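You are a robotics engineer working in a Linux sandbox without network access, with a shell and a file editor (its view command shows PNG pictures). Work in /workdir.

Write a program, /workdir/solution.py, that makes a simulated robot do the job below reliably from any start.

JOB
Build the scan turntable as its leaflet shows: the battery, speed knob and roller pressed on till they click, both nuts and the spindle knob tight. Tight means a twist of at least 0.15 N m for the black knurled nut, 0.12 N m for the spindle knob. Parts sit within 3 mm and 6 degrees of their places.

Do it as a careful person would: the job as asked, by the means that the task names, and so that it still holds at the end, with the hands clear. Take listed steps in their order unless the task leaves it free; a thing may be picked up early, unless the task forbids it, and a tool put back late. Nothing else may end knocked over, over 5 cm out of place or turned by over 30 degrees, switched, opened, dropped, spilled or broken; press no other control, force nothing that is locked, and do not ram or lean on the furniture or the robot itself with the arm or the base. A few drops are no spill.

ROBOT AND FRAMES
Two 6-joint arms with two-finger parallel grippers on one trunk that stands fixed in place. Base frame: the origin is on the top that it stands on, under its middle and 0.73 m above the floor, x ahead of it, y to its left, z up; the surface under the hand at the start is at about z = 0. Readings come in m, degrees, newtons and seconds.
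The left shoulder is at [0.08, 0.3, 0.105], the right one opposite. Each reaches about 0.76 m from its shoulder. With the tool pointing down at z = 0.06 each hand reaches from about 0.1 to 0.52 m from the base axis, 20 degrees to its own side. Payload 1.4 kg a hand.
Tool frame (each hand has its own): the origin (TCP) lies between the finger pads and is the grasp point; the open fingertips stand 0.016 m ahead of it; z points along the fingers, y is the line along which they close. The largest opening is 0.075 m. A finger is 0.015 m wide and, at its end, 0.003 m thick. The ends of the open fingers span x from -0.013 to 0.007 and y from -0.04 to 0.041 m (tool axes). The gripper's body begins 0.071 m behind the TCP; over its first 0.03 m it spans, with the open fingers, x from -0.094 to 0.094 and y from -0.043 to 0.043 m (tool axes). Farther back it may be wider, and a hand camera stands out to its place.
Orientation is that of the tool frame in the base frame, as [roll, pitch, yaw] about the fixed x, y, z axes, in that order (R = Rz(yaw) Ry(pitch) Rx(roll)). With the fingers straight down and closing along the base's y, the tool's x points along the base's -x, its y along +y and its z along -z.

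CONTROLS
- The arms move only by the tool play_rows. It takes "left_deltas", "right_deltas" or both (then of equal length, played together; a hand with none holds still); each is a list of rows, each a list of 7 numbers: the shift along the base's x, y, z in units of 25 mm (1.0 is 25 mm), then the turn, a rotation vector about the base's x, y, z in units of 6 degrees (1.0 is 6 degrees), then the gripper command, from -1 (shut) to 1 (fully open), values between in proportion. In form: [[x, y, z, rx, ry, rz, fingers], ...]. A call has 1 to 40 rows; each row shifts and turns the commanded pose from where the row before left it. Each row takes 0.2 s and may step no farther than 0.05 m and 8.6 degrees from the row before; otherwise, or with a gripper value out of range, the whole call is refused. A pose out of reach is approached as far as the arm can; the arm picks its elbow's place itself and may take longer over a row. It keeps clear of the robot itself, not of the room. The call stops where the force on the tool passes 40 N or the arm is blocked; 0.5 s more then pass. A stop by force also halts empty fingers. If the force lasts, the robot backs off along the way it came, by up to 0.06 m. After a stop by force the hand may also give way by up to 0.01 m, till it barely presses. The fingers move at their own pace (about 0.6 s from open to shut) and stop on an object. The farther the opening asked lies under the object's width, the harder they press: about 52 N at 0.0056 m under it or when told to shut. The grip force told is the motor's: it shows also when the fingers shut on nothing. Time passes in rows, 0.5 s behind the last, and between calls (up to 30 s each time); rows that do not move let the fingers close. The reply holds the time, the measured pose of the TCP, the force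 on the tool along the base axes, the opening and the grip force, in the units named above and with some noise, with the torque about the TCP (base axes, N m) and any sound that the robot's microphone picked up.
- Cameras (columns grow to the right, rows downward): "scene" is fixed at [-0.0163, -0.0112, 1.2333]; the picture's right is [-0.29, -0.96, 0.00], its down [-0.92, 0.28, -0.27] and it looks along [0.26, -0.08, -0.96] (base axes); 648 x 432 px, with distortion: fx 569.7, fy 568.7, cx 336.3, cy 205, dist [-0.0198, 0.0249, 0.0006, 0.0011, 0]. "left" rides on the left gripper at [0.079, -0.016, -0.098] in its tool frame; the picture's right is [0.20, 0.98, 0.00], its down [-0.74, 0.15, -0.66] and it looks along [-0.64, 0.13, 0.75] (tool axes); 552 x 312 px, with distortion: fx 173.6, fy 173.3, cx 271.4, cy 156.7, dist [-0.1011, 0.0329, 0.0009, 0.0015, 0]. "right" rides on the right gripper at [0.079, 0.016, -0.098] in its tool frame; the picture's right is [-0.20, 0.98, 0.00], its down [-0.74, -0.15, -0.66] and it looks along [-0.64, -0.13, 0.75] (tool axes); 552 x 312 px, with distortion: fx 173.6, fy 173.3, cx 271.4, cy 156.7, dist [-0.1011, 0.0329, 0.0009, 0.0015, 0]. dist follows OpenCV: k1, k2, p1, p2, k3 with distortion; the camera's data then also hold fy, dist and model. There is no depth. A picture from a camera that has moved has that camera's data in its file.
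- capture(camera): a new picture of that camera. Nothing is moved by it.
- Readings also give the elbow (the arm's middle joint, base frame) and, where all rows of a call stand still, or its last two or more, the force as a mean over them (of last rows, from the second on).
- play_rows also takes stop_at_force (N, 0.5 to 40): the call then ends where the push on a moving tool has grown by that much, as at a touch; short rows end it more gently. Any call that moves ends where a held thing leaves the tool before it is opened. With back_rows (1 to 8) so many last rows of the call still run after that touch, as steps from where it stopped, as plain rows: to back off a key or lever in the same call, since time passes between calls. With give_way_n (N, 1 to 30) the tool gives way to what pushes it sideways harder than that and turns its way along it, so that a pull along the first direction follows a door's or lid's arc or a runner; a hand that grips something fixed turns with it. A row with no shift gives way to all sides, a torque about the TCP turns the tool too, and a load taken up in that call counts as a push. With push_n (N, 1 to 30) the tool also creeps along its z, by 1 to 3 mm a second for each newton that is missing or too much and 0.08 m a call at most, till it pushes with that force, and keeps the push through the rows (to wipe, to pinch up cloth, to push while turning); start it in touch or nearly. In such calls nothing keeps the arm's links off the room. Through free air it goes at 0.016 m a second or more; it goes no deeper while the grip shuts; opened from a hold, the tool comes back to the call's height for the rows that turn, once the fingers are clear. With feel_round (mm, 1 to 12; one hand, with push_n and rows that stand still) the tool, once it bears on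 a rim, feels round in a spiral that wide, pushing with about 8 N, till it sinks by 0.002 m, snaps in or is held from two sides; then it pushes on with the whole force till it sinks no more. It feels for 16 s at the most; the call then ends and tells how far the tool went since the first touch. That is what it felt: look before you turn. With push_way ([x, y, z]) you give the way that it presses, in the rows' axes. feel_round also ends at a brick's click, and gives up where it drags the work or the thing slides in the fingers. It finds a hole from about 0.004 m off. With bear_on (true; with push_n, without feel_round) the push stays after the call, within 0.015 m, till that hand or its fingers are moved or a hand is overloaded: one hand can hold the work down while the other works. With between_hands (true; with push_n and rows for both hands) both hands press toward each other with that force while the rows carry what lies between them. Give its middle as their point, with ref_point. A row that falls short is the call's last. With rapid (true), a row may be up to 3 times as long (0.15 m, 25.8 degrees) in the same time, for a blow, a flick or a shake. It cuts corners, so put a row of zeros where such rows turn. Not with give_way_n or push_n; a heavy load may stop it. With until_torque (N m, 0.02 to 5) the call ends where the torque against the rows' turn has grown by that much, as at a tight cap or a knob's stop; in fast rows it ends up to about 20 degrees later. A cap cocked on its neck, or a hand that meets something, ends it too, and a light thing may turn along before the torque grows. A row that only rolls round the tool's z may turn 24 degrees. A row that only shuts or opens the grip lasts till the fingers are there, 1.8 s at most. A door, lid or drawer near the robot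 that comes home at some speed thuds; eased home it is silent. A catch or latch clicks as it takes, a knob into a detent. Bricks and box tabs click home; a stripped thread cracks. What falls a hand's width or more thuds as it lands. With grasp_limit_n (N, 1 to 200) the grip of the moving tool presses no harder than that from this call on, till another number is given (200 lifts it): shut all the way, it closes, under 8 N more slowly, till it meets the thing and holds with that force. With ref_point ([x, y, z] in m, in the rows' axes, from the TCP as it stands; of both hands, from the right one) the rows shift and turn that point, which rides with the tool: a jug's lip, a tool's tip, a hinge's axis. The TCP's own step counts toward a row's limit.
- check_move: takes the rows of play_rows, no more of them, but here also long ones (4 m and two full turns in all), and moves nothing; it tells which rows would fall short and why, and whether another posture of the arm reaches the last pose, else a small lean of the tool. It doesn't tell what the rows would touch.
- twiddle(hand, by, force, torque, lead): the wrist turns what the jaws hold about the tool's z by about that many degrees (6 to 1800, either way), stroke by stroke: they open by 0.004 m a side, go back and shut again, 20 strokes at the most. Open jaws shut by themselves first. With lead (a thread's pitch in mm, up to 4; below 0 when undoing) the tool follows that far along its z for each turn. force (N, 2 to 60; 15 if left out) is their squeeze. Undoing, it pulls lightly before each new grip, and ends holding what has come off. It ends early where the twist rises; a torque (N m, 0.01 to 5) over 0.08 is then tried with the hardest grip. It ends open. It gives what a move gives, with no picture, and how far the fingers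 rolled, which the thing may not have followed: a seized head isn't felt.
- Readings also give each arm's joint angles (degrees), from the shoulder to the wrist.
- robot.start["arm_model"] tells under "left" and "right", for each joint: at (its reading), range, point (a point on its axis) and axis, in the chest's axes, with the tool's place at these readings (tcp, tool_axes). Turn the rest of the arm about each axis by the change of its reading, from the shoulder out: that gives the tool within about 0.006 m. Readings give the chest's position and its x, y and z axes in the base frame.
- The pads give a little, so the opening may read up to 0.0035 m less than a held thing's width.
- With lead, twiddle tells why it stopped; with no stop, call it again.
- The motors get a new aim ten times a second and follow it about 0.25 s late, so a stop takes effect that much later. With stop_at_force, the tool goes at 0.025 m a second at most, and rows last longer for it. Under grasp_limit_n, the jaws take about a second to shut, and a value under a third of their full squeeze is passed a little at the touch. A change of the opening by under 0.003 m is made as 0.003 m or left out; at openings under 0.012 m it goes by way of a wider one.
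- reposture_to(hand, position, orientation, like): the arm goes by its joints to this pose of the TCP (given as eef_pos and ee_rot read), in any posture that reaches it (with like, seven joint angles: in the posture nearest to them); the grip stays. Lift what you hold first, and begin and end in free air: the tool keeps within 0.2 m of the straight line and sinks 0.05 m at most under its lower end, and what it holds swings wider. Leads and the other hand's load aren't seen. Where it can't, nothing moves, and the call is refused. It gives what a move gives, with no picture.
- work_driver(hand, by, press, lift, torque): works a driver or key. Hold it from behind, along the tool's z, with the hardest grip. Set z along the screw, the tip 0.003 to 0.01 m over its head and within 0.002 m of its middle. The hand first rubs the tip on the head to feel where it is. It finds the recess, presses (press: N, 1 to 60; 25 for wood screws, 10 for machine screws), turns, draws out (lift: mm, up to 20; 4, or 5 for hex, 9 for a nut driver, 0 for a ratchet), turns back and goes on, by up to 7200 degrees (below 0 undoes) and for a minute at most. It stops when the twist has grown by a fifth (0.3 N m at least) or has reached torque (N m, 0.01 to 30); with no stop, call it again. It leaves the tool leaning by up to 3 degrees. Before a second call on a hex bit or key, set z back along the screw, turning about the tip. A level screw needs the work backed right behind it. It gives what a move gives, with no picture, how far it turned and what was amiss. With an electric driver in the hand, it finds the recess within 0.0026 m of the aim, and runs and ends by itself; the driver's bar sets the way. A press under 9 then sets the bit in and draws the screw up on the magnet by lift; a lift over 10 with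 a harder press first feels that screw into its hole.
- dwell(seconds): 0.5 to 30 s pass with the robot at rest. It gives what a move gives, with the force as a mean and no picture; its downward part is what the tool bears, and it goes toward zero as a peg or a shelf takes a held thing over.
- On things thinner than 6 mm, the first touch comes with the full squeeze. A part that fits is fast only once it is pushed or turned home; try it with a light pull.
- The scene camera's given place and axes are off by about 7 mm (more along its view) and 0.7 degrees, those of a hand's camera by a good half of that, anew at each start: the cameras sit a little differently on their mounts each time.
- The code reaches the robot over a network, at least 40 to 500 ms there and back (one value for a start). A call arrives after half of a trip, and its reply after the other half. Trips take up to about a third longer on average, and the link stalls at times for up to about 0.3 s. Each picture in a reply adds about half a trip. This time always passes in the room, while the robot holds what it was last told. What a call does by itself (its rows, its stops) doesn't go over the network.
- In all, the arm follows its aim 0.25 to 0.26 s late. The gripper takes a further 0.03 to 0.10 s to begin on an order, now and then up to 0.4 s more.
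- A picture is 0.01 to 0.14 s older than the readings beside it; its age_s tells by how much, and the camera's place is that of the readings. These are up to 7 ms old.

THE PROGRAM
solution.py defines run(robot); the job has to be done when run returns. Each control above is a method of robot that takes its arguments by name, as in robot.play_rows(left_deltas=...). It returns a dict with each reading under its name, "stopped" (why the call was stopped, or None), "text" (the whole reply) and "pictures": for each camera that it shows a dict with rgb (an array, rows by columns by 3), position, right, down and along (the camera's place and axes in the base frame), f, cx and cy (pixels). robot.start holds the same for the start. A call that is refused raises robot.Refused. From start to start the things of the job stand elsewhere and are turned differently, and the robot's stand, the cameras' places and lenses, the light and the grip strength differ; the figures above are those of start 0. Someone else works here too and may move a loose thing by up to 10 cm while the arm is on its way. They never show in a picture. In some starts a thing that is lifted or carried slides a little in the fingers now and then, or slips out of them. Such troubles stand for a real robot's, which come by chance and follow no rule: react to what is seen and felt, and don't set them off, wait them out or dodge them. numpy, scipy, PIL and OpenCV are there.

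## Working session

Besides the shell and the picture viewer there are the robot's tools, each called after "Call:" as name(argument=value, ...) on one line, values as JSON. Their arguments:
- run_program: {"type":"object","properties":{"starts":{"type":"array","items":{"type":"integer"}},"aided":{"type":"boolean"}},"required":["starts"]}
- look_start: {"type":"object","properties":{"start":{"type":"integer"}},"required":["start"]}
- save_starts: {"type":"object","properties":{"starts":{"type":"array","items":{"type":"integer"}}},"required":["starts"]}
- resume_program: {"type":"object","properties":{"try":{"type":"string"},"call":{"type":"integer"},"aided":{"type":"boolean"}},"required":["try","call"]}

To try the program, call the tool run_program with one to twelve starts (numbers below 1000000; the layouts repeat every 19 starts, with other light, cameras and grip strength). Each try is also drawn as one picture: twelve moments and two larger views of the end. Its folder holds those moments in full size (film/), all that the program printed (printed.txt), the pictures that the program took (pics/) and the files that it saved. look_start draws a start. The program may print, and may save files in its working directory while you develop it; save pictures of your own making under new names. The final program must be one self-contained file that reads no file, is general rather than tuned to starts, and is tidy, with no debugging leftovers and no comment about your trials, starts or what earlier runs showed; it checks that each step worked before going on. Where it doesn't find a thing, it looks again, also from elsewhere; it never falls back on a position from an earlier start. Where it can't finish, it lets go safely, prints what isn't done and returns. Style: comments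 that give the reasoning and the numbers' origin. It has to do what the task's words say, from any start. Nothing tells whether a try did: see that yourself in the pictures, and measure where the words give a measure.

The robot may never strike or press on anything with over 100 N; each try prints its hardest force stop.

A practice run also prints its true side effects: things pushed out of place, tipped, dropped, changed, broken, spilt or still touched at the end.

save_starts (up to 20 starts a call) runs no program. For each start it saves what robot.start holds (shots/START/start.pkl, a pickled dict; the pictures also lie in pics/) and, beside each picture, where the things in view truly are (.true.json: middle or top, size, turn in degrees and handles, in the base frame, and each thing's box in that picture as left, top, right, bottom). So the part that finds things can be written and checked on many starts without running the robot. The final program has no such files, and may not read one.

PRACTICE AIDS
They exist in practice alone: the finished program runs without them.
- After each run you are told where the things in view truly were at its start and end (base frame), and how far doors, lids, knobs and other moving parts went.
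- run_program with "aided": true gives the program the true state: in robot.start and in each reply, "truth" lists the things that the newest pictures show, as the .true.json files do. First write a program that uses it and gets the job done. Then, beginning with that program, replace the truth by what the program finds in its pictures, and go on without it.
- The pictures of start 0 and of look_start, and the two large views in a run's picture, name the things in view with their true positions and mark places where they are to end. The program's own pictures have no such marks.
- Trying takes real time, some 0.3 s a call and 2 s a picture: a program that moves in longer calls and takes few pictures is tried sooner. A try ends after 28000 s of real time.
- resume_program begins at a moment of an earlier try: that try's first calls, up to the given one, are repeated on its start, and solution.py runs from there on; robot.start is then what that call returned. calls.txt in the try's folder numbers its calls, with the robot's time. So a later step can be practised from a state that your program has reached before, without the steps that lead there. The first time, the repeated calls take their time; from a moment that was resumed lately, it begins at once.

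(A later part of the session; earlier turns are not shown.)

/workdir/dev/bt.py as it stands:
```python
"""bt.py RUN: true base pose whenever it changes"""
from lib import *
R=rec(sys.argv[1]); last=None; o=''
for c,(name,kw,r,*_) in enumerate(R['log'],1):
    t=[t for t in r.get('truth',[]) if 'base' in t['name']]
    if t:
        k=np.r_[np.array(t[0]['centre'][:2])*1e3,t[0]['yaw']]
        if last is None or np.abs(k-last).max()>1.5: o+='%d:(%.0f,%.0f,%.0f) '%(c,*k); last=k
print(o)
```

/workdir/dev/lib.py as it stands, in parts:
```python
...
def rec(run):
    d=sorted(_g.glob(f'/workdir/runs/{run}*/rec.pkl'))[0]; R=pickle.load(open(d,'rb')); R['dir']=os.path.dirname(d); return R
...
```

```bash
cd /workdir/dev; cat src/a_head* src/e_kin*; cat y1.py build.py sh.py aim.py ed.py
```

```text
"""Builds the scan turntable as its leaflet shows."""

import copy
import itertools

import cv2
import numpy as np
from scipy import ndimage
from scipy.optimize import least_squares
from scipy.spatial.transform import Rotation

MM = 0.001
DEG = np.pi / 180
UP = np.array([0.0, 0.0, 1.0])
RANDOM = np.random.default_rng(0)


class Setback(Exception):
    """Something did not go as planned; the step has to be taken up anew."""


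# ---------------------------------------------------------------------------
# Poses: 4 x 4 matrices; all helpers also take stacks of them.
# ---------------------------------------------------------------------------

def turn(vector):
    """Rotation matrix of a rotation vector."""
    vector = np.asarray(vector, float)
    flat = Rotation.from_rotvec(vector.reshape(-1, 3)).as_matrix()
    return flat.reshape(vector.shape[:-1] + (3, 3))


def turn_vector(matrix):
    """Rotation vector of a rotation matrix."""
    flat = Rotation.from_matrix(matrix.reshape(-1, 3, 3)).as_rotvec()
    return flat.reshape(matrix.shape[:-1])


def about(axis, angle):
    """Rotation about the x, y or z axis (0, 1, 2)."""
    return turn(np.asarray(angle, float)[..., None] * np.eye(3)[axis])


def pose(position=(0, 0, 0), rotation=np.eye(3)):
    position = np.asarray(position, float)
    out = np.zeros(np.broadcast_shapes(position.shape[:-1], rotation.shape[:-2]) + (4, 4))
    out[..., :3, :3], out[..., :3, 3], out[..., 3, 3] = rotation, position, 1
    return out


def standing(x, y, yaw=0.0, z=0.0):
    """Pose of an upright thing."""
    return pose(np.stack(np.broadcast_arrays(x, y, z), -1), about(2, yaw))


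def inverse(t):
    back = np.swapaxes(t[..., :3, :3], -1, -2)
    return pose(-(back @ t[..., :3, 3:])[..., 0], back)


def carry(t, points):
    """Points (n x 3) taken through a pose, or through each pose of a stack."""
    return points @ np.swapaxes(t[..., :3, :3], -1, -2) + t[..., None, :3, 3]


def shifted(t, shift):
    return pose(t[..., :3, 3] + shift, t[..., :3, :3])


def raised(t, height):
    return shifted(t, np.asarray(height)[..., None] * UP)


def nudged(t, step):
    """The pose shifted by step[:3] and turned about its own origin by step[3:]."""
    return pose(t[..., :3, 3] + step[..., :3], turn(step[..., 3:]) @ t[..., :3, :3])


def gap(a, b):
    """The step that nudges pose b into pose a."""
    spin = turn_vector(a[..., :3, :3] @ np.swapaxes(b[..., :3, :3], -1, -2))
    return np.concatenate([a[..., :3, 3] - b[..., :3, 3], spin], -1)


def yaw_of(t):
    return np.arctan2(t[..., 1, 0], t[..., 0, 0])


def levelled(t, z=0.0):
    """The upright pose at this height that is nearest to a pose."""
    return standing(*t[:2, 3], yaw_of(t), z)


def lean_of(t):
    """Angle between a pose's z axis and the vertical."""
    return np.arccos(np.clip(t[..., 2, 2], -1, 1))


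def wrapped(angle, period=2 * np.pi):
    return (angle + period / 2) % period - period / 2


def length(v):
    return np.linalg.norm(v, axis=-1)


def unit(v):
    return v / (length(v)[..., None] + 1e-12)


def lever(arm):
    """Matrix that turns a step about one point into the same step about a point `arm` from it."""
    out = np.eye(6)
    out[:3, 3:] = np.cross(np.eye(3), arm).T
    return out


def spread(shift, spin, axes=np.eye(3), arm=np.zeros(3)):
    """Covariance of a step, from the standard deviations of a shift along and a turn about these
    axes; the step is taken about a point `arm` from the middle of that turn."""
    root = lever(arm) @ np.kron(np.eye(2), axes) * np.r_[np.broadcast_to(shift, 3), np.broadcast_to(spin, 3)]
    return root @ root.T


def from_line(points, start, end):
    """Distances of points from the straight piece between two others."""
    off, run = points - start[..., None, :], (end - start)[..., None, :]
    return length(off - np.clip((off * run).sum(-1) / (run * run).sum(-1), 0, 1)[..., None] * run)


# ---------------------------------------------------------------------------
# An arm's geometry.
# ---------------------------------------------------------------------------

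JOINTS = [0, 1, 3, 4, 5, 6]  # The readings' third joint is a fixed dummy.
TOOL_DOWN = np.diag([-1.0, 1.0, -1.0])


class Linkage:
    """Joint angles to tool pose and back.  The arm swings about an upright axis, pitches about
    three parallel ones, and ends in two wrist axes that cross, so there is a closed form."""

    def __init__(self, model, chest):
        self.stand, self.zero = np.eye(4), np.radians(model['at'])[JOINTS]
        self.low, self.high = np.radians(model['range'])[JOINTS].T
        self.points = np.array(model['point'])[JOINTS] + chest
        self.axes = unit(np.array(model['axis'])[JOINTS])
        left, _, right = np.linalg.svd(np.array(model['tool_axes']).T)
        self.tool = pose(np.add(model['tcp'], chest), left @ right)
        # Restate it all for the posture in which the arm points ahead and the tool straight down.
        square = self.zero * [0, 1, 1, 1, 0, 0] + [0, 0, 0, 0, np.pi / 2, 0]
        pointing = self.forward(square)[:3, 2]
        square[3] += np.arctan2(pointing[0], -pointing[2])
        self.tool, self.points, axes = self.frames(square)
        self.zero, self.axes = square, np.round(axes)
        self.points[:, 1] = self.points[0, 1]
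        self.points[4] = self.points[5] = [*self.points[5, :2], self.points[4, 2]]

    def amended(self, offsets, stand, longer):
        """The same arm with offsets in its joints, standing elsewhere, and with its tool shifted."""
        out = copy.copy(self)
        out.zero, out.stand, out.tool = self.zero - offsets, stand, self.tool @ pose(longer)
        return out

    def frames(self, q):
        """The tool's pose, and a point on and the direction of each joint's axis."""
        spins = turn((q - self.zero)[..., None] * self.axes)
        t, points, axes = self.stand, [], []
        for i, (point, axis) in enumerate(zip(self.points, self.axes)):
            t = t @ pose(point - spins[..., i, :, :] @ point, spins[..., i, :, :])
            points.append(carry(t, point[None])[..., 0, :])
            axes.append(t[..., :3, :3] @ axis)
        return t @ self.tool, np.stack(points, -2), np.stack(axes, -2)

    def forward(self, q):
        return self.frames(q)[0]

    def jacobian(self, q, point=None):
        """Step of the tool (about the TCP or a given point) for each joint's turn."""
        tool, points, axes = self.frames(q)
        point = tool[..., None, :3, 3] if point is None else point
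        return np.swapaxes(np.concatenate([np.cross(axes, point - points), axes], -1), -1, -2)

    def inverse(self, tool):
        """Joint angles with the elbow up; not a number where the arm is too short."""
        motion = inverse(self.stand) @ tool @ inverse(self.tool)
        wrist = carry(motion, self.points[4:5])[..., 0, :] - self.points[0] * [1, 1, 0]
        swing = np.arctan2(wrist[..., 1], wrist[..., 0])
        rest = about(2, -swing) @ motion[..., :3, :3]  # = Ry(pitch) Rx(tip) Rz(roll)
        pitch = np.arctan2(rest[..., 0, 2], rest[..., 2, 2])
        tip = -np.arcsin(np.clip(rest[..., 1, 2], -1, 1))
        roll = np.arctan2(rest[..., 1, 0], rest[..., 1, 1])
        # In the arm's plane a point is x - iz, so that a pitch multiplies it by exp(i pitch).
        shoulder, elbow, fist, cross = (p[0] - 1j * p[2] for p in self.points[1:5])
        upper, fore = elbow - shoulder, fist - elbow
        goal = (self.points[0, 0] + length(wrist[..., :2]) - 1j * wrist[..., 2]
                - (cross - fist) * np.exp(1j * pitch) - shoulder)
        cosine = (np.abs(goal) ** 2 - abs(upper) ** 2 - abs(fore) ** 2) / (2 * abs(upper) * abs(fore))
        bend = np.arccos(np.where(np.abs(cosine) < 1, cosine, np.nan)) - np.angle(fore / upper)
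        with np.errstate(invalid='ignore'):
            lift = np.angle(goal / (upper + fore * np.exp(1j * bend)))
        turns = np.stack([swing, lift, bend, pitch - lift - bend, tip, roll], -1)
        return self.zero + turns * self.axes.sum(1)

    def room(self, q):
        """Angle to the nearest end of a joint's range."""
        return np.nan_to_num(np.minimum(q - self.low, self.high - q).min(-1), nan=-1)


# A finger's cross-sections in the tool frame, from its tip back, as measured in the hand camera's
# pictures (mm): z; far and near x; inner and outer y, counted from the gripping face.
FINGER = np.array([[14, -3.5, 6.8, 0, 2.7], [9, -8.6, 7.6, 0.1, 3.2], [-3, -19.3, 7.6, 0.3, 5.2],
                   [-16, -29.1, 8.4, 0.6, 7.2], [-37, -46.8, 9, 1.6, 15.4], [-57, -57, 8.8, 1.8, 23.6],
                   [-87, -62, 9, 2, 26]]) * MM


def finger_corners(side, opening):
    """Corners of the sections of the finger on the -y or +y side."""
    return np.array([[[x, side * (opening / 2 + y), s[0]] for x in s[1:3] for y in s[3:5]] for s in FINGER])


class FingerOutline:
    """The dark fingers' outline as their own camera sees it; it can be fitted like a shape."""

    def __init__(self, opening):
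        self.rows = []
        for side in -1, 1:
            corners = finger_corners(side, opening)
            line = np.vstack([corners[5::-1, 3], corners[:1, 2], corners[:5, 0]])
            self.rows += [line_edge(a, b, side, 2 * MM) for a, b in zip(line, line[1:])]

    def edges(self, eye):
        return np.vstack(self.rows)


def block(*ranges):
    """Corners of a box, from its ranges of x, y and z in mm."""
    return np.array(list(itertools.product(*ranges))) * MM


def hand_pieces(opening):
    """Convex pieces of the gripper, as points in the tool frame."""
    pieces = [block((-94, 14), (-48, 48), (-101, -66)), block((-80, -8), (-36, 36), (-200, -101))]
    for side in (-1, 1):
        corners = finger_corners(side, opening)
        pieces += [corners[i:i + 2].reshape(-1, 3) for i in range(len(corners) - 1)]
    return pieces


def finger_balls(opening):
    """Balls (x, y, z, radius in the tool frame) that fill the fingers, from the tips back."""
    balls = []
    for z in np.array([14.7, 11, 7, 2, -3, -9, -15, -22, -30, -39, -49, -60, -74]) * MM:
        far, near, inner, outer = (np.interp(-z, -FINGER[:, 0], column) for column in FINGER.T[1:])
        radius = max(outer - inner, 2.6 * MM) / 2
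        for x in np.linspace(far + radius, near - radius, 5):
            balls += [[x, side * (opening / 2 + inner + radius), z, radius] for side in (-1, 1)]
    return np.array(balls)


def body_balls(camera):
    """The same for the gripper's body, the wrist, and the camera on its stalk."""
    balls = [[x, y, -84, 19] for x in np.linspace(-76, -4, 5) for y in (-30, -10, 10, 30)]
    balls += [[-44, 0, z, 38] for z in (-125, -160)] + [[x, 0, -108, 13] for x in (25, 45)]
    return np.vstack([np.array(balls) * MM, [*(camera + np.array([4, 0, -5]) * MM), 21 * MM]])


class Terrain:
    """Heights of what stands on the table, for telling how far points are from all of it."""
    CELL = 2 * MM
    CORNER, CELLS = np.array([-0.2, -0.9]), np.array([550, 900])
    RANGES = np.array([0, 1, 2, 3, 4, 6, 8, 11, 14, 18, 23, 29, 36, 46])  # In cells.

    def __init__(self, pieces):
        """Each convex piece counts as solid from its highest point down."""
        heights = np.zeros(self.CELLS, np.float32)
        for piece in sorted(pieces, key=lambda points: points[:, 2].max()):
            cv2.fillConvexPoly(heights, cv2.convexHull(self.cells(piece)[:, ::-1].copy()), float(piece[:, 2].max()))
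        layers = [heights]
        for step in np.diff(self.RANGES):
            layers.append(cv2.dilate(layers[-1], cv2.getStructuringElement(cv2.MORPH_ELLIPSE, (2 * step + 1,) * 2)))
        self.highest = np.stack(layers, -1)  # The highest top within each range.
        self.beside = (np.r_[0, (self.RANGES[1:] + self.RANGES[:-1]) / 2] * self.CELL).astype(np.float32)

    def cells(self, points):
        return np.clip((points[..., :2] - self.CORNER) / self.CELL + 0.5, 0, self.CELLS - 1).astype(np.int32)

    def distance(self, points):
        """Distance of each point from the nearest thing or the table, up to 82 mm."""
        cells = self.cells(points)
        over = np.maximum(points[..., 2:].astype(np.float32) - self.highest[cells[..., 0], cells[..., 1]], 0)
        return np.minimum(np.sqrt((over * over + self.beside ** 2).min(-1)), self.beside[-1])

    def is_bare(self, point, radius):
        """Whether nothing stands within this radius of a point on the table."""
        return self.highest[(*self.cells(point), np.searchsorted(self.beside, min(radius, self.beside[-1])))] == 0
TNAME={'speed controller':CONTROLLER,'battery pack':BATTERY,'can motor':MOTOR,'speed knob':SPEED_KNOB,'drive roller':ROLLER,'idler wheel':IDLER,'drum wheel':DRUM,'ball post':POST,'motor bridge':BRIDGE,'black knurled nut':NUT,'scan platter':PLATTER,'spindle knob':SPINDLE_KNOB,'marker peg':PEG}
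class DevJob(Job):
    """checkpoints, and a line of print for each step"""
    def work(s,step):
        checkpoint(s); n=len(REC.notes); c=len(REC.log)
        try: s.persist(lambda setbacks: s.advance(step, setbacks), TRIES)
        finally: print(summary(step,REC.notes[n:],len(REC.log)-c,c+BASECALL),end='; ')
    def run(s):
        if not STATE: s.prepare()
        try:
            for step in STEPS[s.done:LAST]: s.work(step); s.done+=1
        except Setback: print('GAVE UP'); return
        checkpoint(s); s.overlook()
def summary(step,N,calls,c):
    g=lambda t:[n for n in N if n['tag']==t]; o='%d %s %s p%d'%(c,step.kind.name[-4:],''.join(n['arm'][0] for n in g('move')),sum(n['depth']<step.rim for n in g('peck')))
    if g('sink') and g('sink')[-1]['rocks']: o+=' r%d'%g('sink')[-1]['rocks']
    if g('stroke'): o+=' s%d T%.2f'%(len(g('stroke')),g('stroke')[-1]['T'])
    if g('inspect'): o+=' m'+','.join('%.0f'%(i['match']*100) for i in g('inspect'))
    return o
LAST=99; TRIES=4
def run(robot):
    s=restore() if STATE else DevJob(robot); s.robot=robot
    for a in s.arms: a.robot=robot
    s.run()
"""build.py [extra files...] [ck file] [NAME=value] -> ../solution.py ; 'final' alone builds without the recorder and the DEV lines"""
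import sys,glob,base64,zlib,re
src=''.join(open(f).read() for f in sorted(glob.glob('/workdir/dev/src/*.py')))
if sys.argv[1:]==['final']: src=''.join(l for l in src.splitlines(True) if not l.rstrip().endswith('# DEV'))
else:
    ck=[f for f in sys.argv[1:] if f.endswith('.pkl')]
    src+=''.join('\n\n'+open('/workdir/dev/'+f).read() for f in sys.argv[1:] if f.endswith('.py'))+open('/workdir/dev/rec.py').read()
    src+=''.join(a+'\n' for a in sys.argv[1:] if '=' in a)
    src+='STATE=%r\nBASECALL=%d\n'%((base64.b64encode(zlib.compress(open(ck[0],'rb').read())),int(re.findall(r'ck_(\d+)',ck[0])[0])) if ck else (None,0))
compile(src,'solution.py','exec'); open('/workdir/solution.py','w').write(src); print(len(src.splitlines()),'lines')
"""sh.py RUN FROM TO [tags] : notes in short"""
from lib import *
R=rec(sys.argv[1]); a,b=int(sys.argv[2]),int(sys.argv[3]); tags=sys.argv[4:]
np.set_printoptions(precision=1); mm=lambda v:np.asarray(v)*1e3
for n in R['notes']:
    t=n['tag']
    if not a<=n['call']<=b or t=='truth' or tags and t not in tags: continue
    if t=='move': o=(n['kind'],n['arm'],'%.1f'%n['cost'],n['spot'],'tilt %.0f'%(180-np.degrees(lean_of(n['grip']))),mm(n['pose'][:3,3]))
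    elif t in('hover','low','held'): o=('%.2f'%n['match']+('/%.2f'%n['m0'] if 'm0' in n else ''),mm(n['pose'][:3,3]),'lean %.1f'%np.degrees(lean_of(n['pose'])))+(('d',mm(gap(n['pose'],n['guess'])[:3]),np.degrees(gap(n['pose'],n['guess'])[3:])) if 'guess' in n else ())+(('w %.1f'%mm(n['w']),) if t=='held' else ())
    elif t=='ident': o=(n['was'][-5:],'%.2f'%n['worth'],'>',n['kind'][-5:],'s%.2f m%.2f'%(n['score'],n['match']),mm(n['pose'][:3,3]),'d',mm(gap(n['pose'],n['guess'])[:3]))
    elif t=='stock': o=(' '.join('%s%.0f(%.0f,%.0f)'%(k.replace('spindle ','S').split()[-1][:3],w*100,*mm(p[:2,3])) for k,p,w in n['loose']),'clutter',' '.join('(%.0f,%.0f)'%tuple(mm(c[:2])) for c in n['clutter']))
    elif t=='base': o=('%.2f'%n['match'],n['count'],mm(n['pose'][:3,3]),np.degrees(turn_vector(n['pose'][:3,:3])))
    elif t=='peck': o=(mm(n['spot']),mm(n['at']),'h %.1f'%mm(n['h']),n['F'])
    elif t in('sink','press'): o=(mm(n['at']),'h %.1f up %.1f'%(mm(n['h']),mm(n['up'])),n['F'],n.get('rocks',n.get('snap')))
    elif t=='stroke': o=(n['stop'] and n['stop'][:20],'T %.2f r %.0f'%(n['T'],np.degrees(n['reached'])),n['F'],mm(n['at']),'w %.1f'%mm(n['w']))
    elif t=='creep': o=('T %.2f %.0f'%(n['T'],np.degrees(n['angle'])),)
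    elif t=='inspect': o=('%.2f/%.2f'%(n['match'],n['m1']),n['count'],mm(n['off'][:3]),np.degrees(n['off'][3:]))
    elif t=='scene': o=('%.2f'%n['match'],mm(n['pose'][:3,3]),mm(n['first'][:3,3]),mm(n['base'][:3,3]))
    elif t=='find_base': o=([round(float(m),2) for m,_ in n['fits']],)
    elif t=='setback': o=(n['text'],)
    else: o=({k:v for k,v in n.items() if k not in('tag','call')},)
    print(n['call'],t,*o)
"""aim.py RUN A B: commanded minus read joints"""
from t42 import ck,glob
from lib import *
R=rec(sys.argv[1]); a,b=int(sys.argv[2]),int(sys.argv[3]); np.set_printoptions(precision=1)
c0=max(c for c in (int(f.split('_')[-1][:-4]) for f in glob.glob(R['dir']+'/ck_*.pkl')) if c<=a)
J=ck(R['dir']+'/ck_%d.pkl'%c0); A={x.side:x for x in J.arms}; P={s:x.motors.forward(x.aim) for s,x in A.items()}
print(c0,{s:np.degrees(x.bias) for s,x in A.items()})
for c in range(c0+1,b+1):
    name,kw,r,*_=R['log'][c-1]
    if name=='capture' and kw['camera']!='scene':
        x=A[kw['camera']]; p=r['pictures'][kw['camera']]; T=View(dict(p,rgb=np.zeros((2,2,3)))).told@inverse(x.told_mount)
        if c>=a: print(c,'cap',T[:3,3]*1e3,np.degrees(x.motors.inverse(T)),'age',p.get('age_s'))
    if name!='play_rows': continue
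    s=[k for k in kw if k.endswith('deltas')][0][:-7]; x=A[s]
    for row in kw[s+'_deltas']: P[s]=nudged(P[s],np.array(row[:6])*np.repeat([.025,6*DEG],3))
    x.read(r)
    if c>=a: print(c,s[0],len(kw[s+'_deltas']),'q',np.degrees(x.joints),'aim-q',np.degrees(x.motors.inverse(P[s])-x.joints),gap(P[s],x.motors.forward(x.joints))[:3]*1e3,'!' if r['stopped'] else '')
    if r['stopped'] or 'out of reach' in r['text']: P[s]=x.motors.forward(x.joints)
import glob
def _p(p): return '/workdir/dev/'+(p if p.endswith('.py') else 'src/'+p+'.py')
def sub(p,a,b,n=1):
    p=_p(p); s=open(p).read(); assert s.count(a)>=1,(p,a); open(p,'w').write(s.replace(a,b) if n==0 else s.replace(a,b,n))
def between(p,a,b,new):
    p=_p(p); s=open(p).read(); i=s.index(a); j=s.index(b,i) if b else len(s); open(p,'w').write(s[:i]+new+s[j:])
```

```bash
cd /workdir/dev; python sh.py 024_start12 335 460 2>&1 | cut -c1-190 | head -120
```

```text
335 base 0.83 1642 [397.6  -7.3  -0.3] [  0.2   0.  -88. ]
335 inspect 0.89/0.92 318 [-1.7 -0.3  1. ] [1.5 1.7 0.5]
337 stock pos49(161,419) peg94(332,-355) nut195(339,242) peg192(178,-165) rol37(237,504) peg182(225,-10) kno28(683,471) Skn29(169,454) Skn29(627,472) dru27(486,542) pos55(327,547) Skn1(477,4
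338 move nut left 2.1 None tilt 12 [338.9 241.6  -0.1]
340 ident nut 1.95 > nut s1.98 m0.97 [339.1 239.4  -0. ] d [ 0.1 -2.2  0.1]
344 low 0.88 [339.2 240.    0.2] lean 0.2 d [0.1 0.6 0.2] [-0. -0. -0.]
347 held 0.98/0.98 [339.6 239.   14.8] lean 0.1 d [0.2 0.  0.1] [0.1 0.1 0. ] w 20.4
349 base 0.77 1862 [395.9  -8.9  -0.3] [  0.    0.2 -88.2]
351 held 0.96/0.96 [356.   18.2  84.2] lean 0.7 d [ 0.1  0.1 -0.1] [0.1 0.2 0. ] w 20.4
351 base 0.70 1623 [395.3  -9.2   0.4] [  0.    0.2 -88.1]
352 peck [0. 0.] [ 1.3  0.3 82.8] h 82.8 [ 2.  -1.9  0.7]
353 peck [4.6 4.6] [ 3.   2.7 76.2] h 76.2 [ 2.1 -2.2  7.2]
354 peck [ 0.4 -0.2] [ 0.2 -0.3 73.4] h 74.0 [ 1.7 -1.1  3.6]
355 base 0.72 1552 [395.6  -8.9   0.2] [  0.1   0.3 -88.1]
356 stroke None T 0.04 r -70 [-2.3  1.6 -1.1] [ 0.3 -1.9  5.4] w 20.4
359 stroke None T 0.02 r -70 [-1.1  0.5  1.1] [-0.7 -1.6  7.2] w 20.6
362 stroke None T 0.06 r -70 [-2.9  0.3  0.4] [-1.3 -1.   6.9] w 20.4
365 stroke None T -0.01 r -69 [0.3 1.  2.3] [-0.9 -1.5  6. ] w 20.4
369 stroke None T 0.03 r -70 [-3.7  3.3 -0.8] [-0.7 -1.5  5.6] w 20.6
371 base 0.78 1688 [397.7  -6.6  -0.8] [  0.2   0.  -87.9]
375 stroke None T 0.02 r -70 [-1.7  1.3 -0.3] [ 2.7 -3.1  3.1] w 20.4
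379 stroke None T 0.04 r -70 [-3.7  1.7 -0.6] [ 3.1 -3.4  3.3] w 20.4
382 stroke None T 0.06 r -70 [-0.6 -0.6  0.3] [ 3.2 -3.6  2.9] w 20.6
386 stroke None T 0.10 r -70 [-1.1 -0.8  1.2] [ 2.9 -2.7  2.6] w 20.4
389 stroke None T 0.03 r -70 [-3.4  0.5  0.1] [ 1.7 -3.   1.6] w 20.4
391 base 0.80 1698 [398.   -6.9  -1. ] [  0.    0.  -87.9]
394 stroke None T 0.03 r -70 [-1.7  2.  -1.3] [ 2.9 -3.5  1.3] w 20.6
397 stroke None T 0.05 r -70 [-5.   2.5  1.1] [ 2.  -4.   0.2] w 20.4
400 stroke None T 0.06 r -70 [-1.1  1.3  0. ] [ 3.  -4.1  0.8] w 20.4
404 stroke None T 0.04 r -70 [-1.4 -0.1  0.1] [ 4.1 -4.5  0.5] w 20.6
408 stroke None T 0.07 r -70 [-3.8  0.3 -0.1] [ 1.2 -3.1 -0.1] w 20.6
410 base 0.79 1686 [398.   -6.4  -0.9] [  0.    0.1 -87.9]
413 stroke None T 0.14 r -69 [-0.5 -2.4  2.9] [ 2.5 -3.6  0.8] w 20.4
417 stroke stopped in row 4 (le T -0.01 r 58 [ 0.  -0.6  1.4] [ 1.2 -0.9  0.3] w 20.8
418 stroke stopped in row 3 (le T -0.04 r 53 [-0.1  0.6  0.2] [ 0.8 -0.3  0.4] w 20.8
419 stroke stopped in row 3 (le T -0.06 r 51 [-1.   0.  -0.6] [ 1.3 -0.2  0.5] w 20.8
420 stroke stopped in row 5 (le T -0.06 r 35 [1.8 0.5 1.9] [1.2 0.3 0.4] w 20.2
421 stroke None T 0.19 r -68 [-3.2  2.  -0.2] [ 2.8 -5.3  0.4] w 20.4
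427 stroke stopped in row 3 (le T -0.04 r 68 [-0.9  1.7 -0.9] [-0.4  0.1 -1.3] w 20.6
428 stroke stopped in row 3 (le T -0.10 r 66 [-1.5  1.3 -1.6] [-0.6  0.7 -1.4] w 20.8
429 stroke stopped in row 3 (le T -0.09 r 63 [-0.3  0.8 -1.1] [-0.6  1.2 -1.3] w 20.8
430 stroke stopped in row 5 (le T 0.03 r 49 [-1.1  1.  -0.7] [ 0.4  3.7 -1.2] w 20.2
431 stroke stopped in row 3 (le T -0.05 r 47 [-0.6 -0.4  1. ] [ 1.1  4.1 -1.2] w 20.2
432 stroke stopped in row 3 (le T -0.01 r 46 [-1.8  1.5  0. ] [ 1.3  4.6 -1.3] w 20.2
433 stroke stopped in row 2 (le T -0.07 r 44 [0.4 1.2 0.4] [ 1.4  6.  -1.3] w 20.0
434 stroke stopped in row 3 (le T -0.01 r 43 [-1.   0.9  0.8] [ 1.6  7.1 -1.5] w 20.0
435 stroke stopped in row 4 (le T 0.02 r 22 [-0.1  0.1 -0.1] [10.1 18.5  0.3] w 0.0
436 stroke None T 0.00 r -71 [-0.7  0.3 -0.2] [9.2 7.7 0.8] w 0.0
443 stroke stopped in row 2 (le T -0.07 r 69 [ 1.1 -0.4  0.7] [-0.2 -1.4  2. ] w 20.6
444 stroke stopped in row 3 (le T -0.07 r 67 [ 0.3 -0.6 -0.4] [-0.1 -1.3  1.9] w 20.6
445 stroke stopped in row 2 (le T -0.08 r 65 [-0.2  0.5 -0.2] [ 0.  -1.2  1.9] w 20.8
446 stroke stopped in row 3 (le T -0.13 r 63 [-0.8  1.8 -0.1] [ 0.1 -1.1  1.8] w 20.8
447 stroke stopped in row 4 (le T -0.06 r 48 [0.  0.1 0.7] [1.2 1.1 1.8] w 20.2
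448 stroke stopped in row 3 (le T 0.08 r 47 [-0.5  1.2  0. ] [1.3 1.6 1.7] w 20.4
449 stroke stopped in row 3 (le T -0.04 r 46 [-0.5  0.1  0.5] [0.1 3.1 1.7] w 20.4
450 stroke stopped in row 2 (le T 0.08 r 45 [-0.2 -0.2 -1.2] [1.1 2.1 1.8] w 20.4
451 stroke stopped in row 2 (le T 0.06 r 44 [ 1.  -0.3  0.9] [0.9 2.5 1.8] w 20.4
452 stroke stopped in row 2 (le T 0.05 r 43 [-1.1 -0.5 -0.2] [0.9 2.8 2. ] w 20.4
453 stroke stopped in row 2 (le T 0.08 r 42 [ 0.  -0.8  1.1] [1.1 3.3 1.9] w 20.4
454 stroke stopped in row 2 (le T -0.07 r 41 [-0.2  1.   0.9] [1.6 4.  1.5] w 20.2
455 stroke stopped in row 2 (le T -0.11 r 39 [1.  1.4 1.1] [2.1 6.2 1.8] w 19.8
456 stroke stopped in row 5 (le T -0.01 r 16 [-0.1  0.3  0.8] [11.7 16.4  3.7] w 0.0
457 stroke None T -0.01 r -71 [-1.5  1.1 -1. ] [11.1  6.7  1.7] w 0.0
```

```bash
cd /workdir/dev; python sh.py 024_start7 748 900 stroke base setback move 2>&1 | cut -c1-130 | head -60; python bt.py 024_start7 | tail -8
```

```text
748 base 0.74 1626 [408.  -57.7   0.1] [  0.4   0.1 -74.2]
751 move nut right 2.3 None tilt 12 [ 229.7 -146.8   -1.4]
764 base 0.79 1862 [405.5 -59.   -1. ] [ -0.1   0.3 -74. ]
766 base 0.81 1658 [405.8 -59.    0.1] [  0.1   0.3 -73.9]
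773 base 0.77 1693 [406.7 -60.9  -0.4] [  0.    0.3 -74.3]
774 stroke None T -0.01 r -70 [0.  0.4 3.1] [0.5 0.9 5.7] w 20.5
781 stroke stopped in row 9 (ri T 0.00 r 30 [ 0.9 -0.3  0.3] [ 34.1 -11.6  -0.2] w 0.0
782 stroke None T -0.01 r -66 [-4.  -2.1  0.3] [-11.3 -27.8  -0.5] w 0.0
788 stroke None T -0.02 r -70 [-0.7 -0.5  0.1] [0.5 0.9 4.3] w 20.7
795 stroke None T 0.05 r -70 [-3.  -2.4  0.6] [-0.3 -0.1  7.3] w 20.5
802 stroke None T 0.03 r -70 [-3.6 -0.2  0.2] [-0.8 -1.2  4.1] w 20.7
804 base 0.80 1154 [405.4 -60.2  -0.9] [ -0.4   0.3 -74.3]
808 stroke None T 0.02 r -70 [-2.7 -3.2 -0.3] [0.7 1.  4.9] w 20.7
811 stroke None T 0.03 r -70 [-1.8 -3.5  0.5] [0.7 1.3 4.1] w 20.2
816 stroke None T 0.04 r -71 [0.8 0.4 1. ] [1.8 2.  4.8] w 20.5
819 stroke None T 0.02 r -70 [-2.8 -2.4 -0.6] [1.3 1.3 3.4] w 20.9
822 stroke None T 0.08 r -70 [-1.1 -0.4  0.8] [0.2 0.5 4.2] w 20.5
825 base 0.79 1164 [405.2 -59.8  -1. ] [ -0.3   0.3 -74.3]
832 stroke None T 0.07 r -70 [-3.4 -3.6 -0.2] [0.3 0.8 4.4] w 20.5
839 stroke None T 0.07 r -70 [ 0.1 -2.2  1.1] [0.7 2.3 3.4] w 20.9
845 stroke None T 0.03 r -70 [-1.8 -3.3  0.3] [1.6 2.3 1.8] w 20.5
849 stroke None T 0.04 r -70 [-3.4 -4.7 -3.1] [1.3 2.4 1.4] w 20.5
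856 stroke stopped in row 28 (r T 0.04 r -67 [-1.3 -1.   0.3] [0.4 1.9 2. ] w 20.7
857 stroke None T 0.21 r -69 [-2.3 -0.3  0.2] [2.  2.1 1.5] w 20.7
859 base 0.81 1192 [405.2 -59.5  -0.2] [ -0.3   0.2 -74.2]
864 stroke stopped in row 3 (ri T -0.02 r 66 [-1.1 -0.5 -0.9] [ 1.3 -1.1  0.8] w 20.5
865 stroke stopped in row 3 (ri T -0.06 r 65 [ 0.4  1.  -0.6] [ 1.  -1.1  0.9] w 20.5
866 stroke stopped in row 3 (ri T -0.06 r 63 [-0.1 -0.2  0.6] [ 1.  -1.   0.9] w 20.5
867 stroke stopped in row 3 (ri T -0.06 r 62 [2.1 0.3 0.9] [ 0.7 -1.2  0.8] w 20.5
868 stroke stopped in row 2 (ri T -0.06 r 60 [ 0.5  0.7 -0.3] [ 2.  -0.4  0.7] w 20.5
869 stroke stopped in row 2 (ri T -0.07 r 59 [-0.3 -0.3 -0.7] [ 1.3 -1.2  0.7] w 20.5
870 stroke stopped in row 2 (ri T -0.04 r 57 [-0.6 -1.5 -1. ] [ 2.2 -0.4  0.7] w 20.5
871 stroke stopped in row 3 (ri T -0.12 r 55 [ 0.3  0.  -0.4] [ 1.6 -0.7  0.7] w 20.5
872 stroke stopped in row 2 (ri T 0.03 r 53 [ 1.  -0.3  1.7] [ 2.5 -0.2  0.8] w 20.5
873 stroke stopped in row 2 (ri T -0.05 r 52 [ 0.4 -0.8 -0.6] [ 1.6 -1.   0.8] w 20.5
874 stroke stopped in row 2 (ri T -0.10 r 51 [-0.1  0.  -0.6] [ 2.6 -0.5  0.7] w 20.5
875 stroke stopped in row 2 (ri T -0.07 r 49 [ 0.7 -1.4  0.7] [ 2.9 -0.5  0.7] w 20.5
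876 stroke stopped in row 2 (ri T -0.04 r 48 [ 0.8  0.1 -1.4] [ 2.9 -0.4  0.7] w 20.5
877 stroke stopped in row 2 (ri T 0.03 r 47 [ 0.5  0.6 -0.1] [ 2.6 -0.6  0.7] w 20.5
878 stroke stopped in row 3 (ri T -0.03 r 45 [0.4 0.8 1.3] [ 2.8 -0.4  0.7] w 20.5
879 stroke stopped in row 2 (ri T -0.02 r 45 [-0.3 -0.7  0.6] [ 2.8 -0.5  0.7] w 20.5
880 stroke stopped in row 2 (ri T -0.01 r 44 [ 0.5 -0.2  2.3] [ 2.6 -0.5  0.7] w 20.5
881 stroke stopped in row 2 (ri T 0.02 r 43 [-0.6 -0.6 -0.3] [ 2.5 -0.5  0.7] w 20.5
882 stroke stopped in row 2 (ri T -0.01 r 42 [1.1 1.  1.9] [ 1.9 -0.6  0.7] w 20.5
883 stroke stopped in row 2 (ri T -0.01 r 41 [0.7 0.4 1.7] [ 0.3 -0.6  0.7] w 20.5
884 stroke stopped in row 2 (ri T 0.01 r 40 [-0.8 -2.1  0.7] [-0.1 -0.3  0.7] w 20.5
885 stroke stopped in row 2 (ri T 0.04 r 39 [-0.3  0.   0.9] [-0.3 -0.2  0.8] w 20.5
886 stroke stopped in row 2 (ri T -0.01 r 38 [-0.5  0.9  0.5] [-0.4 -0.1  0.9] w 20.7
887 stroke stopped in row 2 (ri T -0.04 r 37 [-0.5 -1.   0.6] [-0.3 -0.1  0.8] w 20.7
888 stroke stopped in row 2 (ri T -0.09 r 36 [0.5 0.5 1.7] [-0.8 -0.2  0.9] w 20.7
889 stroke stopped in row 3 (ri T -0.03 r 34 [0.1 0.6 1.1] [-0.7  0.   0.8] w 20.7
890 stroke stopped in row 2 (ri T -0.10 r 32 [0.6 0.4 1.3] [-0.5  0.1  0.8] w 20.7
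891 stroke stopped in row 3 (ri T -0.11 r 29 [-0.1 -0.1  1.1] [-1.4 -0.3  0.8] w 20.7
895 stroke stopped in row 2 (ri T 0.05 r 70 [-1.3 -1.5  0.1] [ 0.7 -1.1  0.5] w 20.5
896 stroke stopped in row 2 (ri T 0.00 r 69 [-0.5  0.1  0.3] [ 0.5 -1.2  0.5] w 20.7
897 stroke stopped in row 28 (r T 0.05 r -68 [-0.1  0.   0.6] [1.6 2.3 0.3] w 20.7
898 stroke stopped in row 1 (ri T 0.00 r -69 [-0.4 -0.6  0.6] [0.3 1.8 0.4] w 20.7
1:(407,-59,-74) 899:(407,-22,-2) 900:(401,-10,7) 902:(398,-6,10) 
```

```bash
cd /workdir/dev; python sh.py 024_start2 363 520 stroke base setback move 2>&1 | cut -c1-130 | head -50; python bt.py 024_start2 | tail -5; python - <<'E'
from lib import *
R=rec('024_start12')
for c in (413,417,418,420):
    name,kw,r,*_=R['log'][c-1]; print(c,len(kw['left_deltas']),r['stopped'])
print(r['text'][:1500])
E
```

```text
363 base 0.76 1655 [405.3 -93.4   1.1] [  0.3   0.2 -88.2]
366 move nut right 2.4 None tilt 18 [317.4 140.8  -1. ]
384 base 0.76 1885 [406.3 -94.4  -0.5] [  0.    0.2 -88.3]
386 base 0.76 1738 [406.6 -94.8  -0.3] [  0.    0.4 -88.3]
390 base 0.73 1680 [406.6 -95.1  -0.8] [ -0.1   0.3 -88.3]
391 stroke None T 0.04 r -70 [-1.6 -2.3  0. ] [-0.4  0.8  5.6] w 20.1
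394 stroke None T 0.03 r -69 [-3.3 -2.   0.7] [-0.7 -3.5  5.1] w 20.8
398 stroke None T 0.04 r -70 [-3.  -2.3  1. ] [-1.2 -4.6  4.2] w 20.8
401 stroke None T 0.05 r -70 [-3.  -5.3  0.6] [-0.9 -4.   3.8] w 20.5
404 stroke None T 0.08 r -70 [-0.6 -1.1  2.2] [-1.  -3.4  4. ] w 20.8
406 base 0.75 1166 [405.5 -95.6  -0.7] [ -0.2   0.1 -88.4]
409 stroke None T -0.03 r -70 [-1.5 -3.   0.4] [-1.2 -3.3  0.5] w 20.8
412 stroke None T 0.00 r -70 [-2.7 -2.6  0.5] [-1.2 -2.7  2.6] w 20.5
415 stroke None T -0.01 r -70 [0.3 0.  1.5] [-0.7 -1.7  2.9] w 20.8
419 stroke None T 0.04 r -70 [-2.2 -2.9  0.2] [-1.  -1.6  1.8] w 20.8
422 stroke None T 0.07 r -70 [-2.2 -1.6  0.9] [-1.2 -1.9  1.7] w 20.5
424 base 0.76 1152 [405.4 -95.4  -0.5] [ -0.2   0.2 -88.5]
427 stroke None T 0.06 r -69 [-2.2 -2.8  0.3] [-1.1 -1.9  1.2] w 20.8
434 stroke None T 0.02 r -70 [-2.2 -3.4  0.2] [-0.9 -2.5 -0.8] w 20.8
440 stroke None T 0.03 r -70 [-1.  -2.4  0.7] [-0.5 -2.6 -1. ] w 20.5
444 stroke None T 0.07 r -70 [-4.2 -4.2  0.1] [-1.1 -4.  -1.3] w 20.8
448 stroke None T 0.06 r -70 [-1.1 -1.9  0.3] [-0.9 -2.9 -1.4] w 20.8
451 base 0.73 1149 [405.5 -95.8   0.1] [ -0.2   0.  -88.4]
455 stroke None T 0.13 r -69 [-2.2 -5.2 -0.2] [-1.  -3.5 -1.7] w 20.5
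459 stroke stopped in row 5 (ri T -0.01 r 53 [-1.1 -0.9 -1. ] [-0.9 -0.7 -1.3] w 20.8
460 stroke stopped in row 3 (ri T -0.06 r 52 [ 0.   0.3 -0.4] [-0.2 -0.5 -1.6] w 20.8
461 stroke stopped in row 3 (ri T -0.05 r 50 [-1.6  1.8 -0.2] [-0.2 -0.6 -1.6] w 21.1
462 stroke stopped in row 3 (ri T -0.10 r 48 [-1.3  0.5 -1.6] [-0.4 -0.5 -1.5] w 21.1
463 stroke stopped in row 3 (ri T -0.08 r 45 [-1.9 -0.7 -2. ] [-0.8 -1.  -1.7] w 21.1
464 stroke stopped in row 3 (ri T -0.10 r 43 [-0.7  0.4 -0.8] [-0.9 -1.  -1.7] w 21.1
465 stroke stopped in row 3 (ri T -0.10 r 40 [ 0.  -0.4 -1.1] [-1.1 -0.7 -1.6] w 20.8
466 stroke stopped in row 3 (ri T -0.06 r 33 [ 0.  -0.1  0.1] [-1.6 -0.5 -1.6] w 20.5
467 stroke stopped in row 3 (ri T -0.09 r 31 [-1.  -1.3 -2. ] [-2.4 -0.7 -1.6] w 20.5
468 stroke stopped in row 3 (ri T -0.05 r 29 [-2.4 -1.1 -0.7] [-2.3 -0.4 -1.7] w 20.5
469 stroke stopped in row 3 (ri T -0.04 r 27 [0.7 0.4 0.5] [-1.9 -0.2 -1.6] w 20.5
470 stroke stopped in row 3 (ri T -0.08 r 25 [-1.9 -1.6 -1. ] [-2.1 -0.3 -1.8] w 20.5
471 stroke stopped in row 2 (ri T -0.04 r 24 [ 0.6 -0.6 -0.6] [-1.8 -0.4 -1.7] w 20.5
472 stroke stopped in row 3 (ri T -0.07 r 22 [-0.1 -0.8  1. ] [-2.3 -0.9 -1.8] w 20.5
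473 stroke stopped in row 2 (ri T -0.07 r 20 [ 0.6  0.5 -1.1] [-2.1 -0.7 -1.9] w 20.5
474 stroke stopped in row 2 (ri T -0.07 r 19 [ 0.  -0.4 -0.3] [-1.8 -0.5 -1.9] w 20.5
475 stroke stopped in row 2 (ri T -0.06 r 18 [-1.2 -0.6 -0.4] [-1.  -0.1 -2. ] w 20.5
476 stroke stopped in row 2 (ri T -0.10 r 16 [-1.5 -0.5 -1.8] [-1.3 -0.3 -1.9] w 20.5
477 stroke stopped in row 2 (ri T -0.06 r 14 [ 0.6 -0.5 -0.9] [-1.3 -0.1 -1.8] w 20.5
478 stroke stopped in row 2 (ri T 0.00 r 13 [ 0.  -0.5 -0.6] [-1.8 -0.3 -1.9] w 20.5
479 stroke stopped in row 2 (ri T -0.07 r 12 [-0.8  0.1 -0.2] [-1.9 -0.1 -2. ] w 20.5
480 stroke stopped in row 2 (ri T -0.08 r 11 [-0.8  0.5  0.1] [-2.  -0.2 -1.9] w 20.5
481 stroke stopped in row 2 (ri T -0.02 r 10 [ 0.  -0.9  1.1] [-2.  -0.3 -1.9] w 20.5
482 stroke stopped in row 2 (ri T -0.03 r 9 [-1.8 -1.  -0.2] [-2.2 -0.2 -1.8] w 20.5
483 stroke stopped in row 2 (ri T -0.01 r 8 [-1.3 -1.2 -1.9] [-2.1  0.6 -2.1] w 20.5
484 stroke stopped in row 2 (ri T 0.02 r 7 [-0.8  0.1  1.1] [-3.4  0.  -1.8] w 20.5
1:(407,-95,-90) 80:(404,-94,-89) 
413 28 None
417 28 stopped in row 4 (left hand): the torque grew by the amount asked; the commanded pose is now the measured one
418 26 stopped in row 3 (left hand): the torque grew by the amount asked; the commanded pose is now the measured one
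420 24 stopped in row 5 (left hand): the torque grew by the amount asked; the commanded pose is now the measured one
time_s: 952.2
left_eef_pos: [0.356, 0.0295, 0.0881]
left_ee_rot: [179.6, 8.6, 171.3]
left_wrist_force: [1.8, 0.5, 1.9]
left_ft_torque: [-0.3, 0.05, -0.06]
left_opening: 0.0202
left_grip_force: 52.1
left_joint angles: [41.1, 31.0, 0.0, 72.5, 69.5, 94.9, 32.2]
left_elbow: [0.1771, 0.1979, 0.3309]
right_eef_pos: [0.1531, -0.5559, 0.3065]
right_ee_rot: [179.6, 36.6, 109.6]
right_wrist_force: [-0.3, -0.5, 0.2]
right_ft_torque: [0.0, -0.02, 0.0]
right_opening: 0.0286
right_grip_force: 0.2
right_joint angles: [-70.1, -10.8, 0.0, 74.8, 79.4, 89.8, 0.2]
right_elbow: [0.05, -0.2719, 0.364]
left joints allow a turn about the tool's z of: [160.0, -80.0]
chest position: [0.0001, -0.0001, 0.1051]
chest axes: [[1.0, 0.0, 0.0], [0.0, 1.0, 0.0], [0.0, 0.0, 1.0]]
stopped in row 5 (left hand): the torque grew by the amount asked; the commanded pose is now the measured one
```

```bash
cd /workdir/dev; python aim.py 024_start7 765 789 2>&1 | cut -c1-150; python - <<'E'
from lib import *
R=rec('024_start7')
for c in range(774,789):
    name,kw,r,*_=R['log'][c-1]; print(c,r['right_opening'],r['right_wrist_force'],r['right_ft_torque'],r['right_eef_pos'],r['right_ee_rot'], r['time_s'])
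E
```

```text
748 {'left': array([ 0.1,  0.1, -1.1,  0.8,  0.1,  0.2]), 'right': array([ 0. ,  0.1, -0.1,  0.1,  0. , -0. ])}
765 r 5 q [ 41.9  23.9  81.2  63.9  88.9 -19.4] aim-q [ 0.7  1.3 -4.2  1.6 -0.7 -1.1] [ 4.3 12.2 10.4] 
766 cap [354.  -52.   95.8] [ 41.8  24.1  81.   64.   88.8 -19.4] age 0.115
767 r 4 q [ 41.7  24.1  81.   64.3  88.1 -20.2] aim-q [ 0.4  2.6 -4.4  1.7 -0.5 -0.9] [ 6.4 10.5  2.7] 
768 r 6 q [ 42.   27.6  76.2  66.3  88.1 -19.7] aim-q [ 0.4  2.6 -3.8  1.5 -0.5 -1.1] [ 5.   8.7 -0.8] 
769 r 5 q [ 42.1  27.7  75.5  67.   88.5 -19.6] aim-q [ 0.3  2.7 -4.4  2.   0.  -1.2] [6.6 7.4 1.2] 
770 r 8 q [ 42.8  26.3  78.   65.3  88.5 -19. ] aim-q [ 0.6  2.4 -3.1  0.3  0.2 -0.9] [ 6.8 10.  -1.6] 
771 r 10 q [ 42.2  27.3  76.6  65.6  88.2 -19.7] aim-q [ 0.3  2.  -2.7  0.4 -0.5 -1. ] [ 5.   8.8 -1.6] 
772 r 10 q [ 42.   27.2  77.3  65.2  88.4 -20. ] aim-q [ 0.4  1.9 -3.1  0.7 -0.7 -0.8] [ 4.7 10.2  1. ] 
773 cap [361.1 -43.2  91.8] [ 41.9  27.4  77.1  65.3  88.4 -19.9] age 0.11
774 r 14 q [ 40.7  25.9  79.3  66.3 100.8  47.9] aim-q [ 0.1  3.7 -4.   4.   0.2 -0.1] [-0.7 -0.6 -6.6] 
775 r 32 q [ 41.1  26.7  80.3  72.9  83.8 -88.5] aim-q [ 1.4  2.7 -5.2  3.5 -5.  -2.6] [-9.5 25.   3.7] 
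776 r 1 q [ 41.1  26.7  80.2  73.1  83.7 -89.6] aim-q [ 2.2  2.7 -5.2  3.4 -6.4 -2.6] [-15.5  32.2   3.4] 
777 r 1 q [ 41.2  26.7  80.3  73.   83.7 -89.6] aim-q [ 2.7  2.7 -5.3  3.5 -6.4 -2.6] [-18.3  34.9   3.5] 
778 r 1 q [ 41.2  26.6  80.4  72.9  83.8 -89.6] aim-q [ 2.7  2.8 -5.3  3.5 -6.5 -2.6] [-18.2  35.    3.5] 
779 r 1 q [ 41.2  26.7  80.4  72.9  83.8 -89.6] aim-q [ 2.7  2.7 -5.3  3.5 -6.5 -2.6] [-18.3  35.    3.5] 
780 r 1 q [ 41.2  26.7  80.3  71.9  83.9 -90.3] aim-q [ 2.7  2.7 -5.2  4.6 -6.6 -1.8] [-22.5  31.5   3.2] 
781 r 28 q [ 41.4  25.1  82.2  68.8  89.1 -51.2] aim-q [ 0.7  4.5 -6.9  1.5 10.4 97.8] [-11.8  43.7  -1.9] !
782 r 22 q [43.5 28.5 77.  72.6 99.2 46.9] aim-q [-1.3  1.2 -1.7 -2.3  0.4 -0.3] [19.2  4.  -1. ] 
783 r 33 q [ 44.   30.1  73.6  78.9  75.8 -91.9] aim-q [-0.1 -0.7  1.5 -2.5  1.5 -0.3] [ 7.1 -0.6 -2.2] 
784 r 3 q [ 41.9  27.8  77.   73.8  78.3 -90.5] aim-q [-0.2 -2.2  2.3 -1.7  3.1  0.5] [ 5.1 -9.9  5.2] 
785 r 1 q [ 42.2  27.4  77.3  74.1  78.9 -90.1] aim-q [ 0.  -2.2  2.  -0.7  2.5  0.3] [ 0.8 -9.   5.9] 
786 r 1 q [ 41.9  27.3  77.3  74.1  78.9 -90.1] aim-q [-0.3 -2.1  1.7 -0.9  2.5  0.1] [ 3.9 -8.9  7.2] 
787 r 1 q [ 41.9  27.2  77.4  74.4  78.9 -90.3] aim-q [-0.2 -2.   1.6 -1.2  2.5  0.2] [ 4.7 -7.9  7. ] 
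788 r 28 q [ 41.9  25.7  79.9  65.8 103.4  48.6] aim-q [-1.5  0.9 -1.4  1.6 -0.6 -0.3] [ 4.6 -7.2  0.3] 
789 r 31 q [ 42.2  27.3  76.4  74.5  79.3 -90.5] aim-q [-0.  -1.   1.9 -1.   1.2 -0.1] [ 0.1 -5.2 -1.6] 
774 0.0205 [0.0, 0.4, 3.1] [-0.02, -0.17, -0.01] [0.3583, -0.0423, 0.091] [-179.1, 13.7, 172.1] 1929.3
775 0.0306 [1.9, -3.7, -1.1] [-0.1, 0.08, -0.22] [0.3703, -0.0632, 0.0825] [179.9, 6.2, -50.4] 1936.6
776 0.0306 [2.5, -6.1, -0.9] [-0.09, 0.12, -0.28] [0.3704, -0.0627, 0.0826] [179.9, 6.3, -49.3] 1937.7
777 0.0306 [3.6, -6.1, 0.3] [-0.01, 0.07, -0.21] [0.3704, -0.0623, 0.0825] [-180.0, 6.3, -49.2] 1938.7
778 0.0306 [4.4, -5.3, -0.9] [-0.04, 0.12, -0.28] [0.3703, -0.0624, 0.0825] [-180.0, 6.2, -49.2] 1939.9
779 0.0306 [4.0, -6.0, -0.5] [-0.05, 0.06, -0.21] [0.3704, -0.0624, 0.0825] [-180.0, 6.2, -49.2] 1940.9
780 0.0169 [5.4, -5.0, 0.7] [-0.06, 0.29, -0.12] [0.3746, -0.0589, 0.0828] [-178.8, 6.1, -48.3] 1942.2
781 0.0 [0.9, -0.3, 0.3] [-0.02, -0.02, 0.0] [0.3603, -0.0774, 0.0862] [-177.5, 3.1, -87.3] 1945.1
782 0.0 [-4.0, -2.1, 0.3] [0.09, -0.01, -0.01] [0.3293, -0.0377, 0.0853] [-175.1, 8.0, 176.7] 1950.4
783 0.031 [-2.3, -1.8, 0.8] [0.01, 0.03, -0.03] [0.345, -0.0268, 0.0878] [177.8, 14.3, -44.7] 1957.8
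784 0.031 [0.3, 0.0, -0.2] [0.02, 0.03, -0.02] [0.3652, -0.0387, 0.0885] [-178.4, 11.7, -47.3] 1959.3
785 0.031 [2.9, 1.9, 1.0] [0.03, 0.02, 0.07] [0.3625, -0.0404, 0.0897] [-178.8, 11.1, -47.4] 1960.4
786 0.031 [0.6, 0.9, 0.5] [0.04, 0.02, -0.01] [0.3638, -0.0419, 0.0904] [-178.7, 11.1, -47.7] 1961.5
787 0.0207 [0.6, 2.1, 0.3] [-0.08, -0.11, -0.03] [0.363, -0.0429, 0.0906] [-178.9, 11.1, -47.6] 1962.8
788 0.0207 [-0.7, -0.5, 0.1] [0.08, 0.0, -0.02] [0.3578, -0.0417, 0.0898] [-177.7, 15.7, 172.6] 1969.7
```

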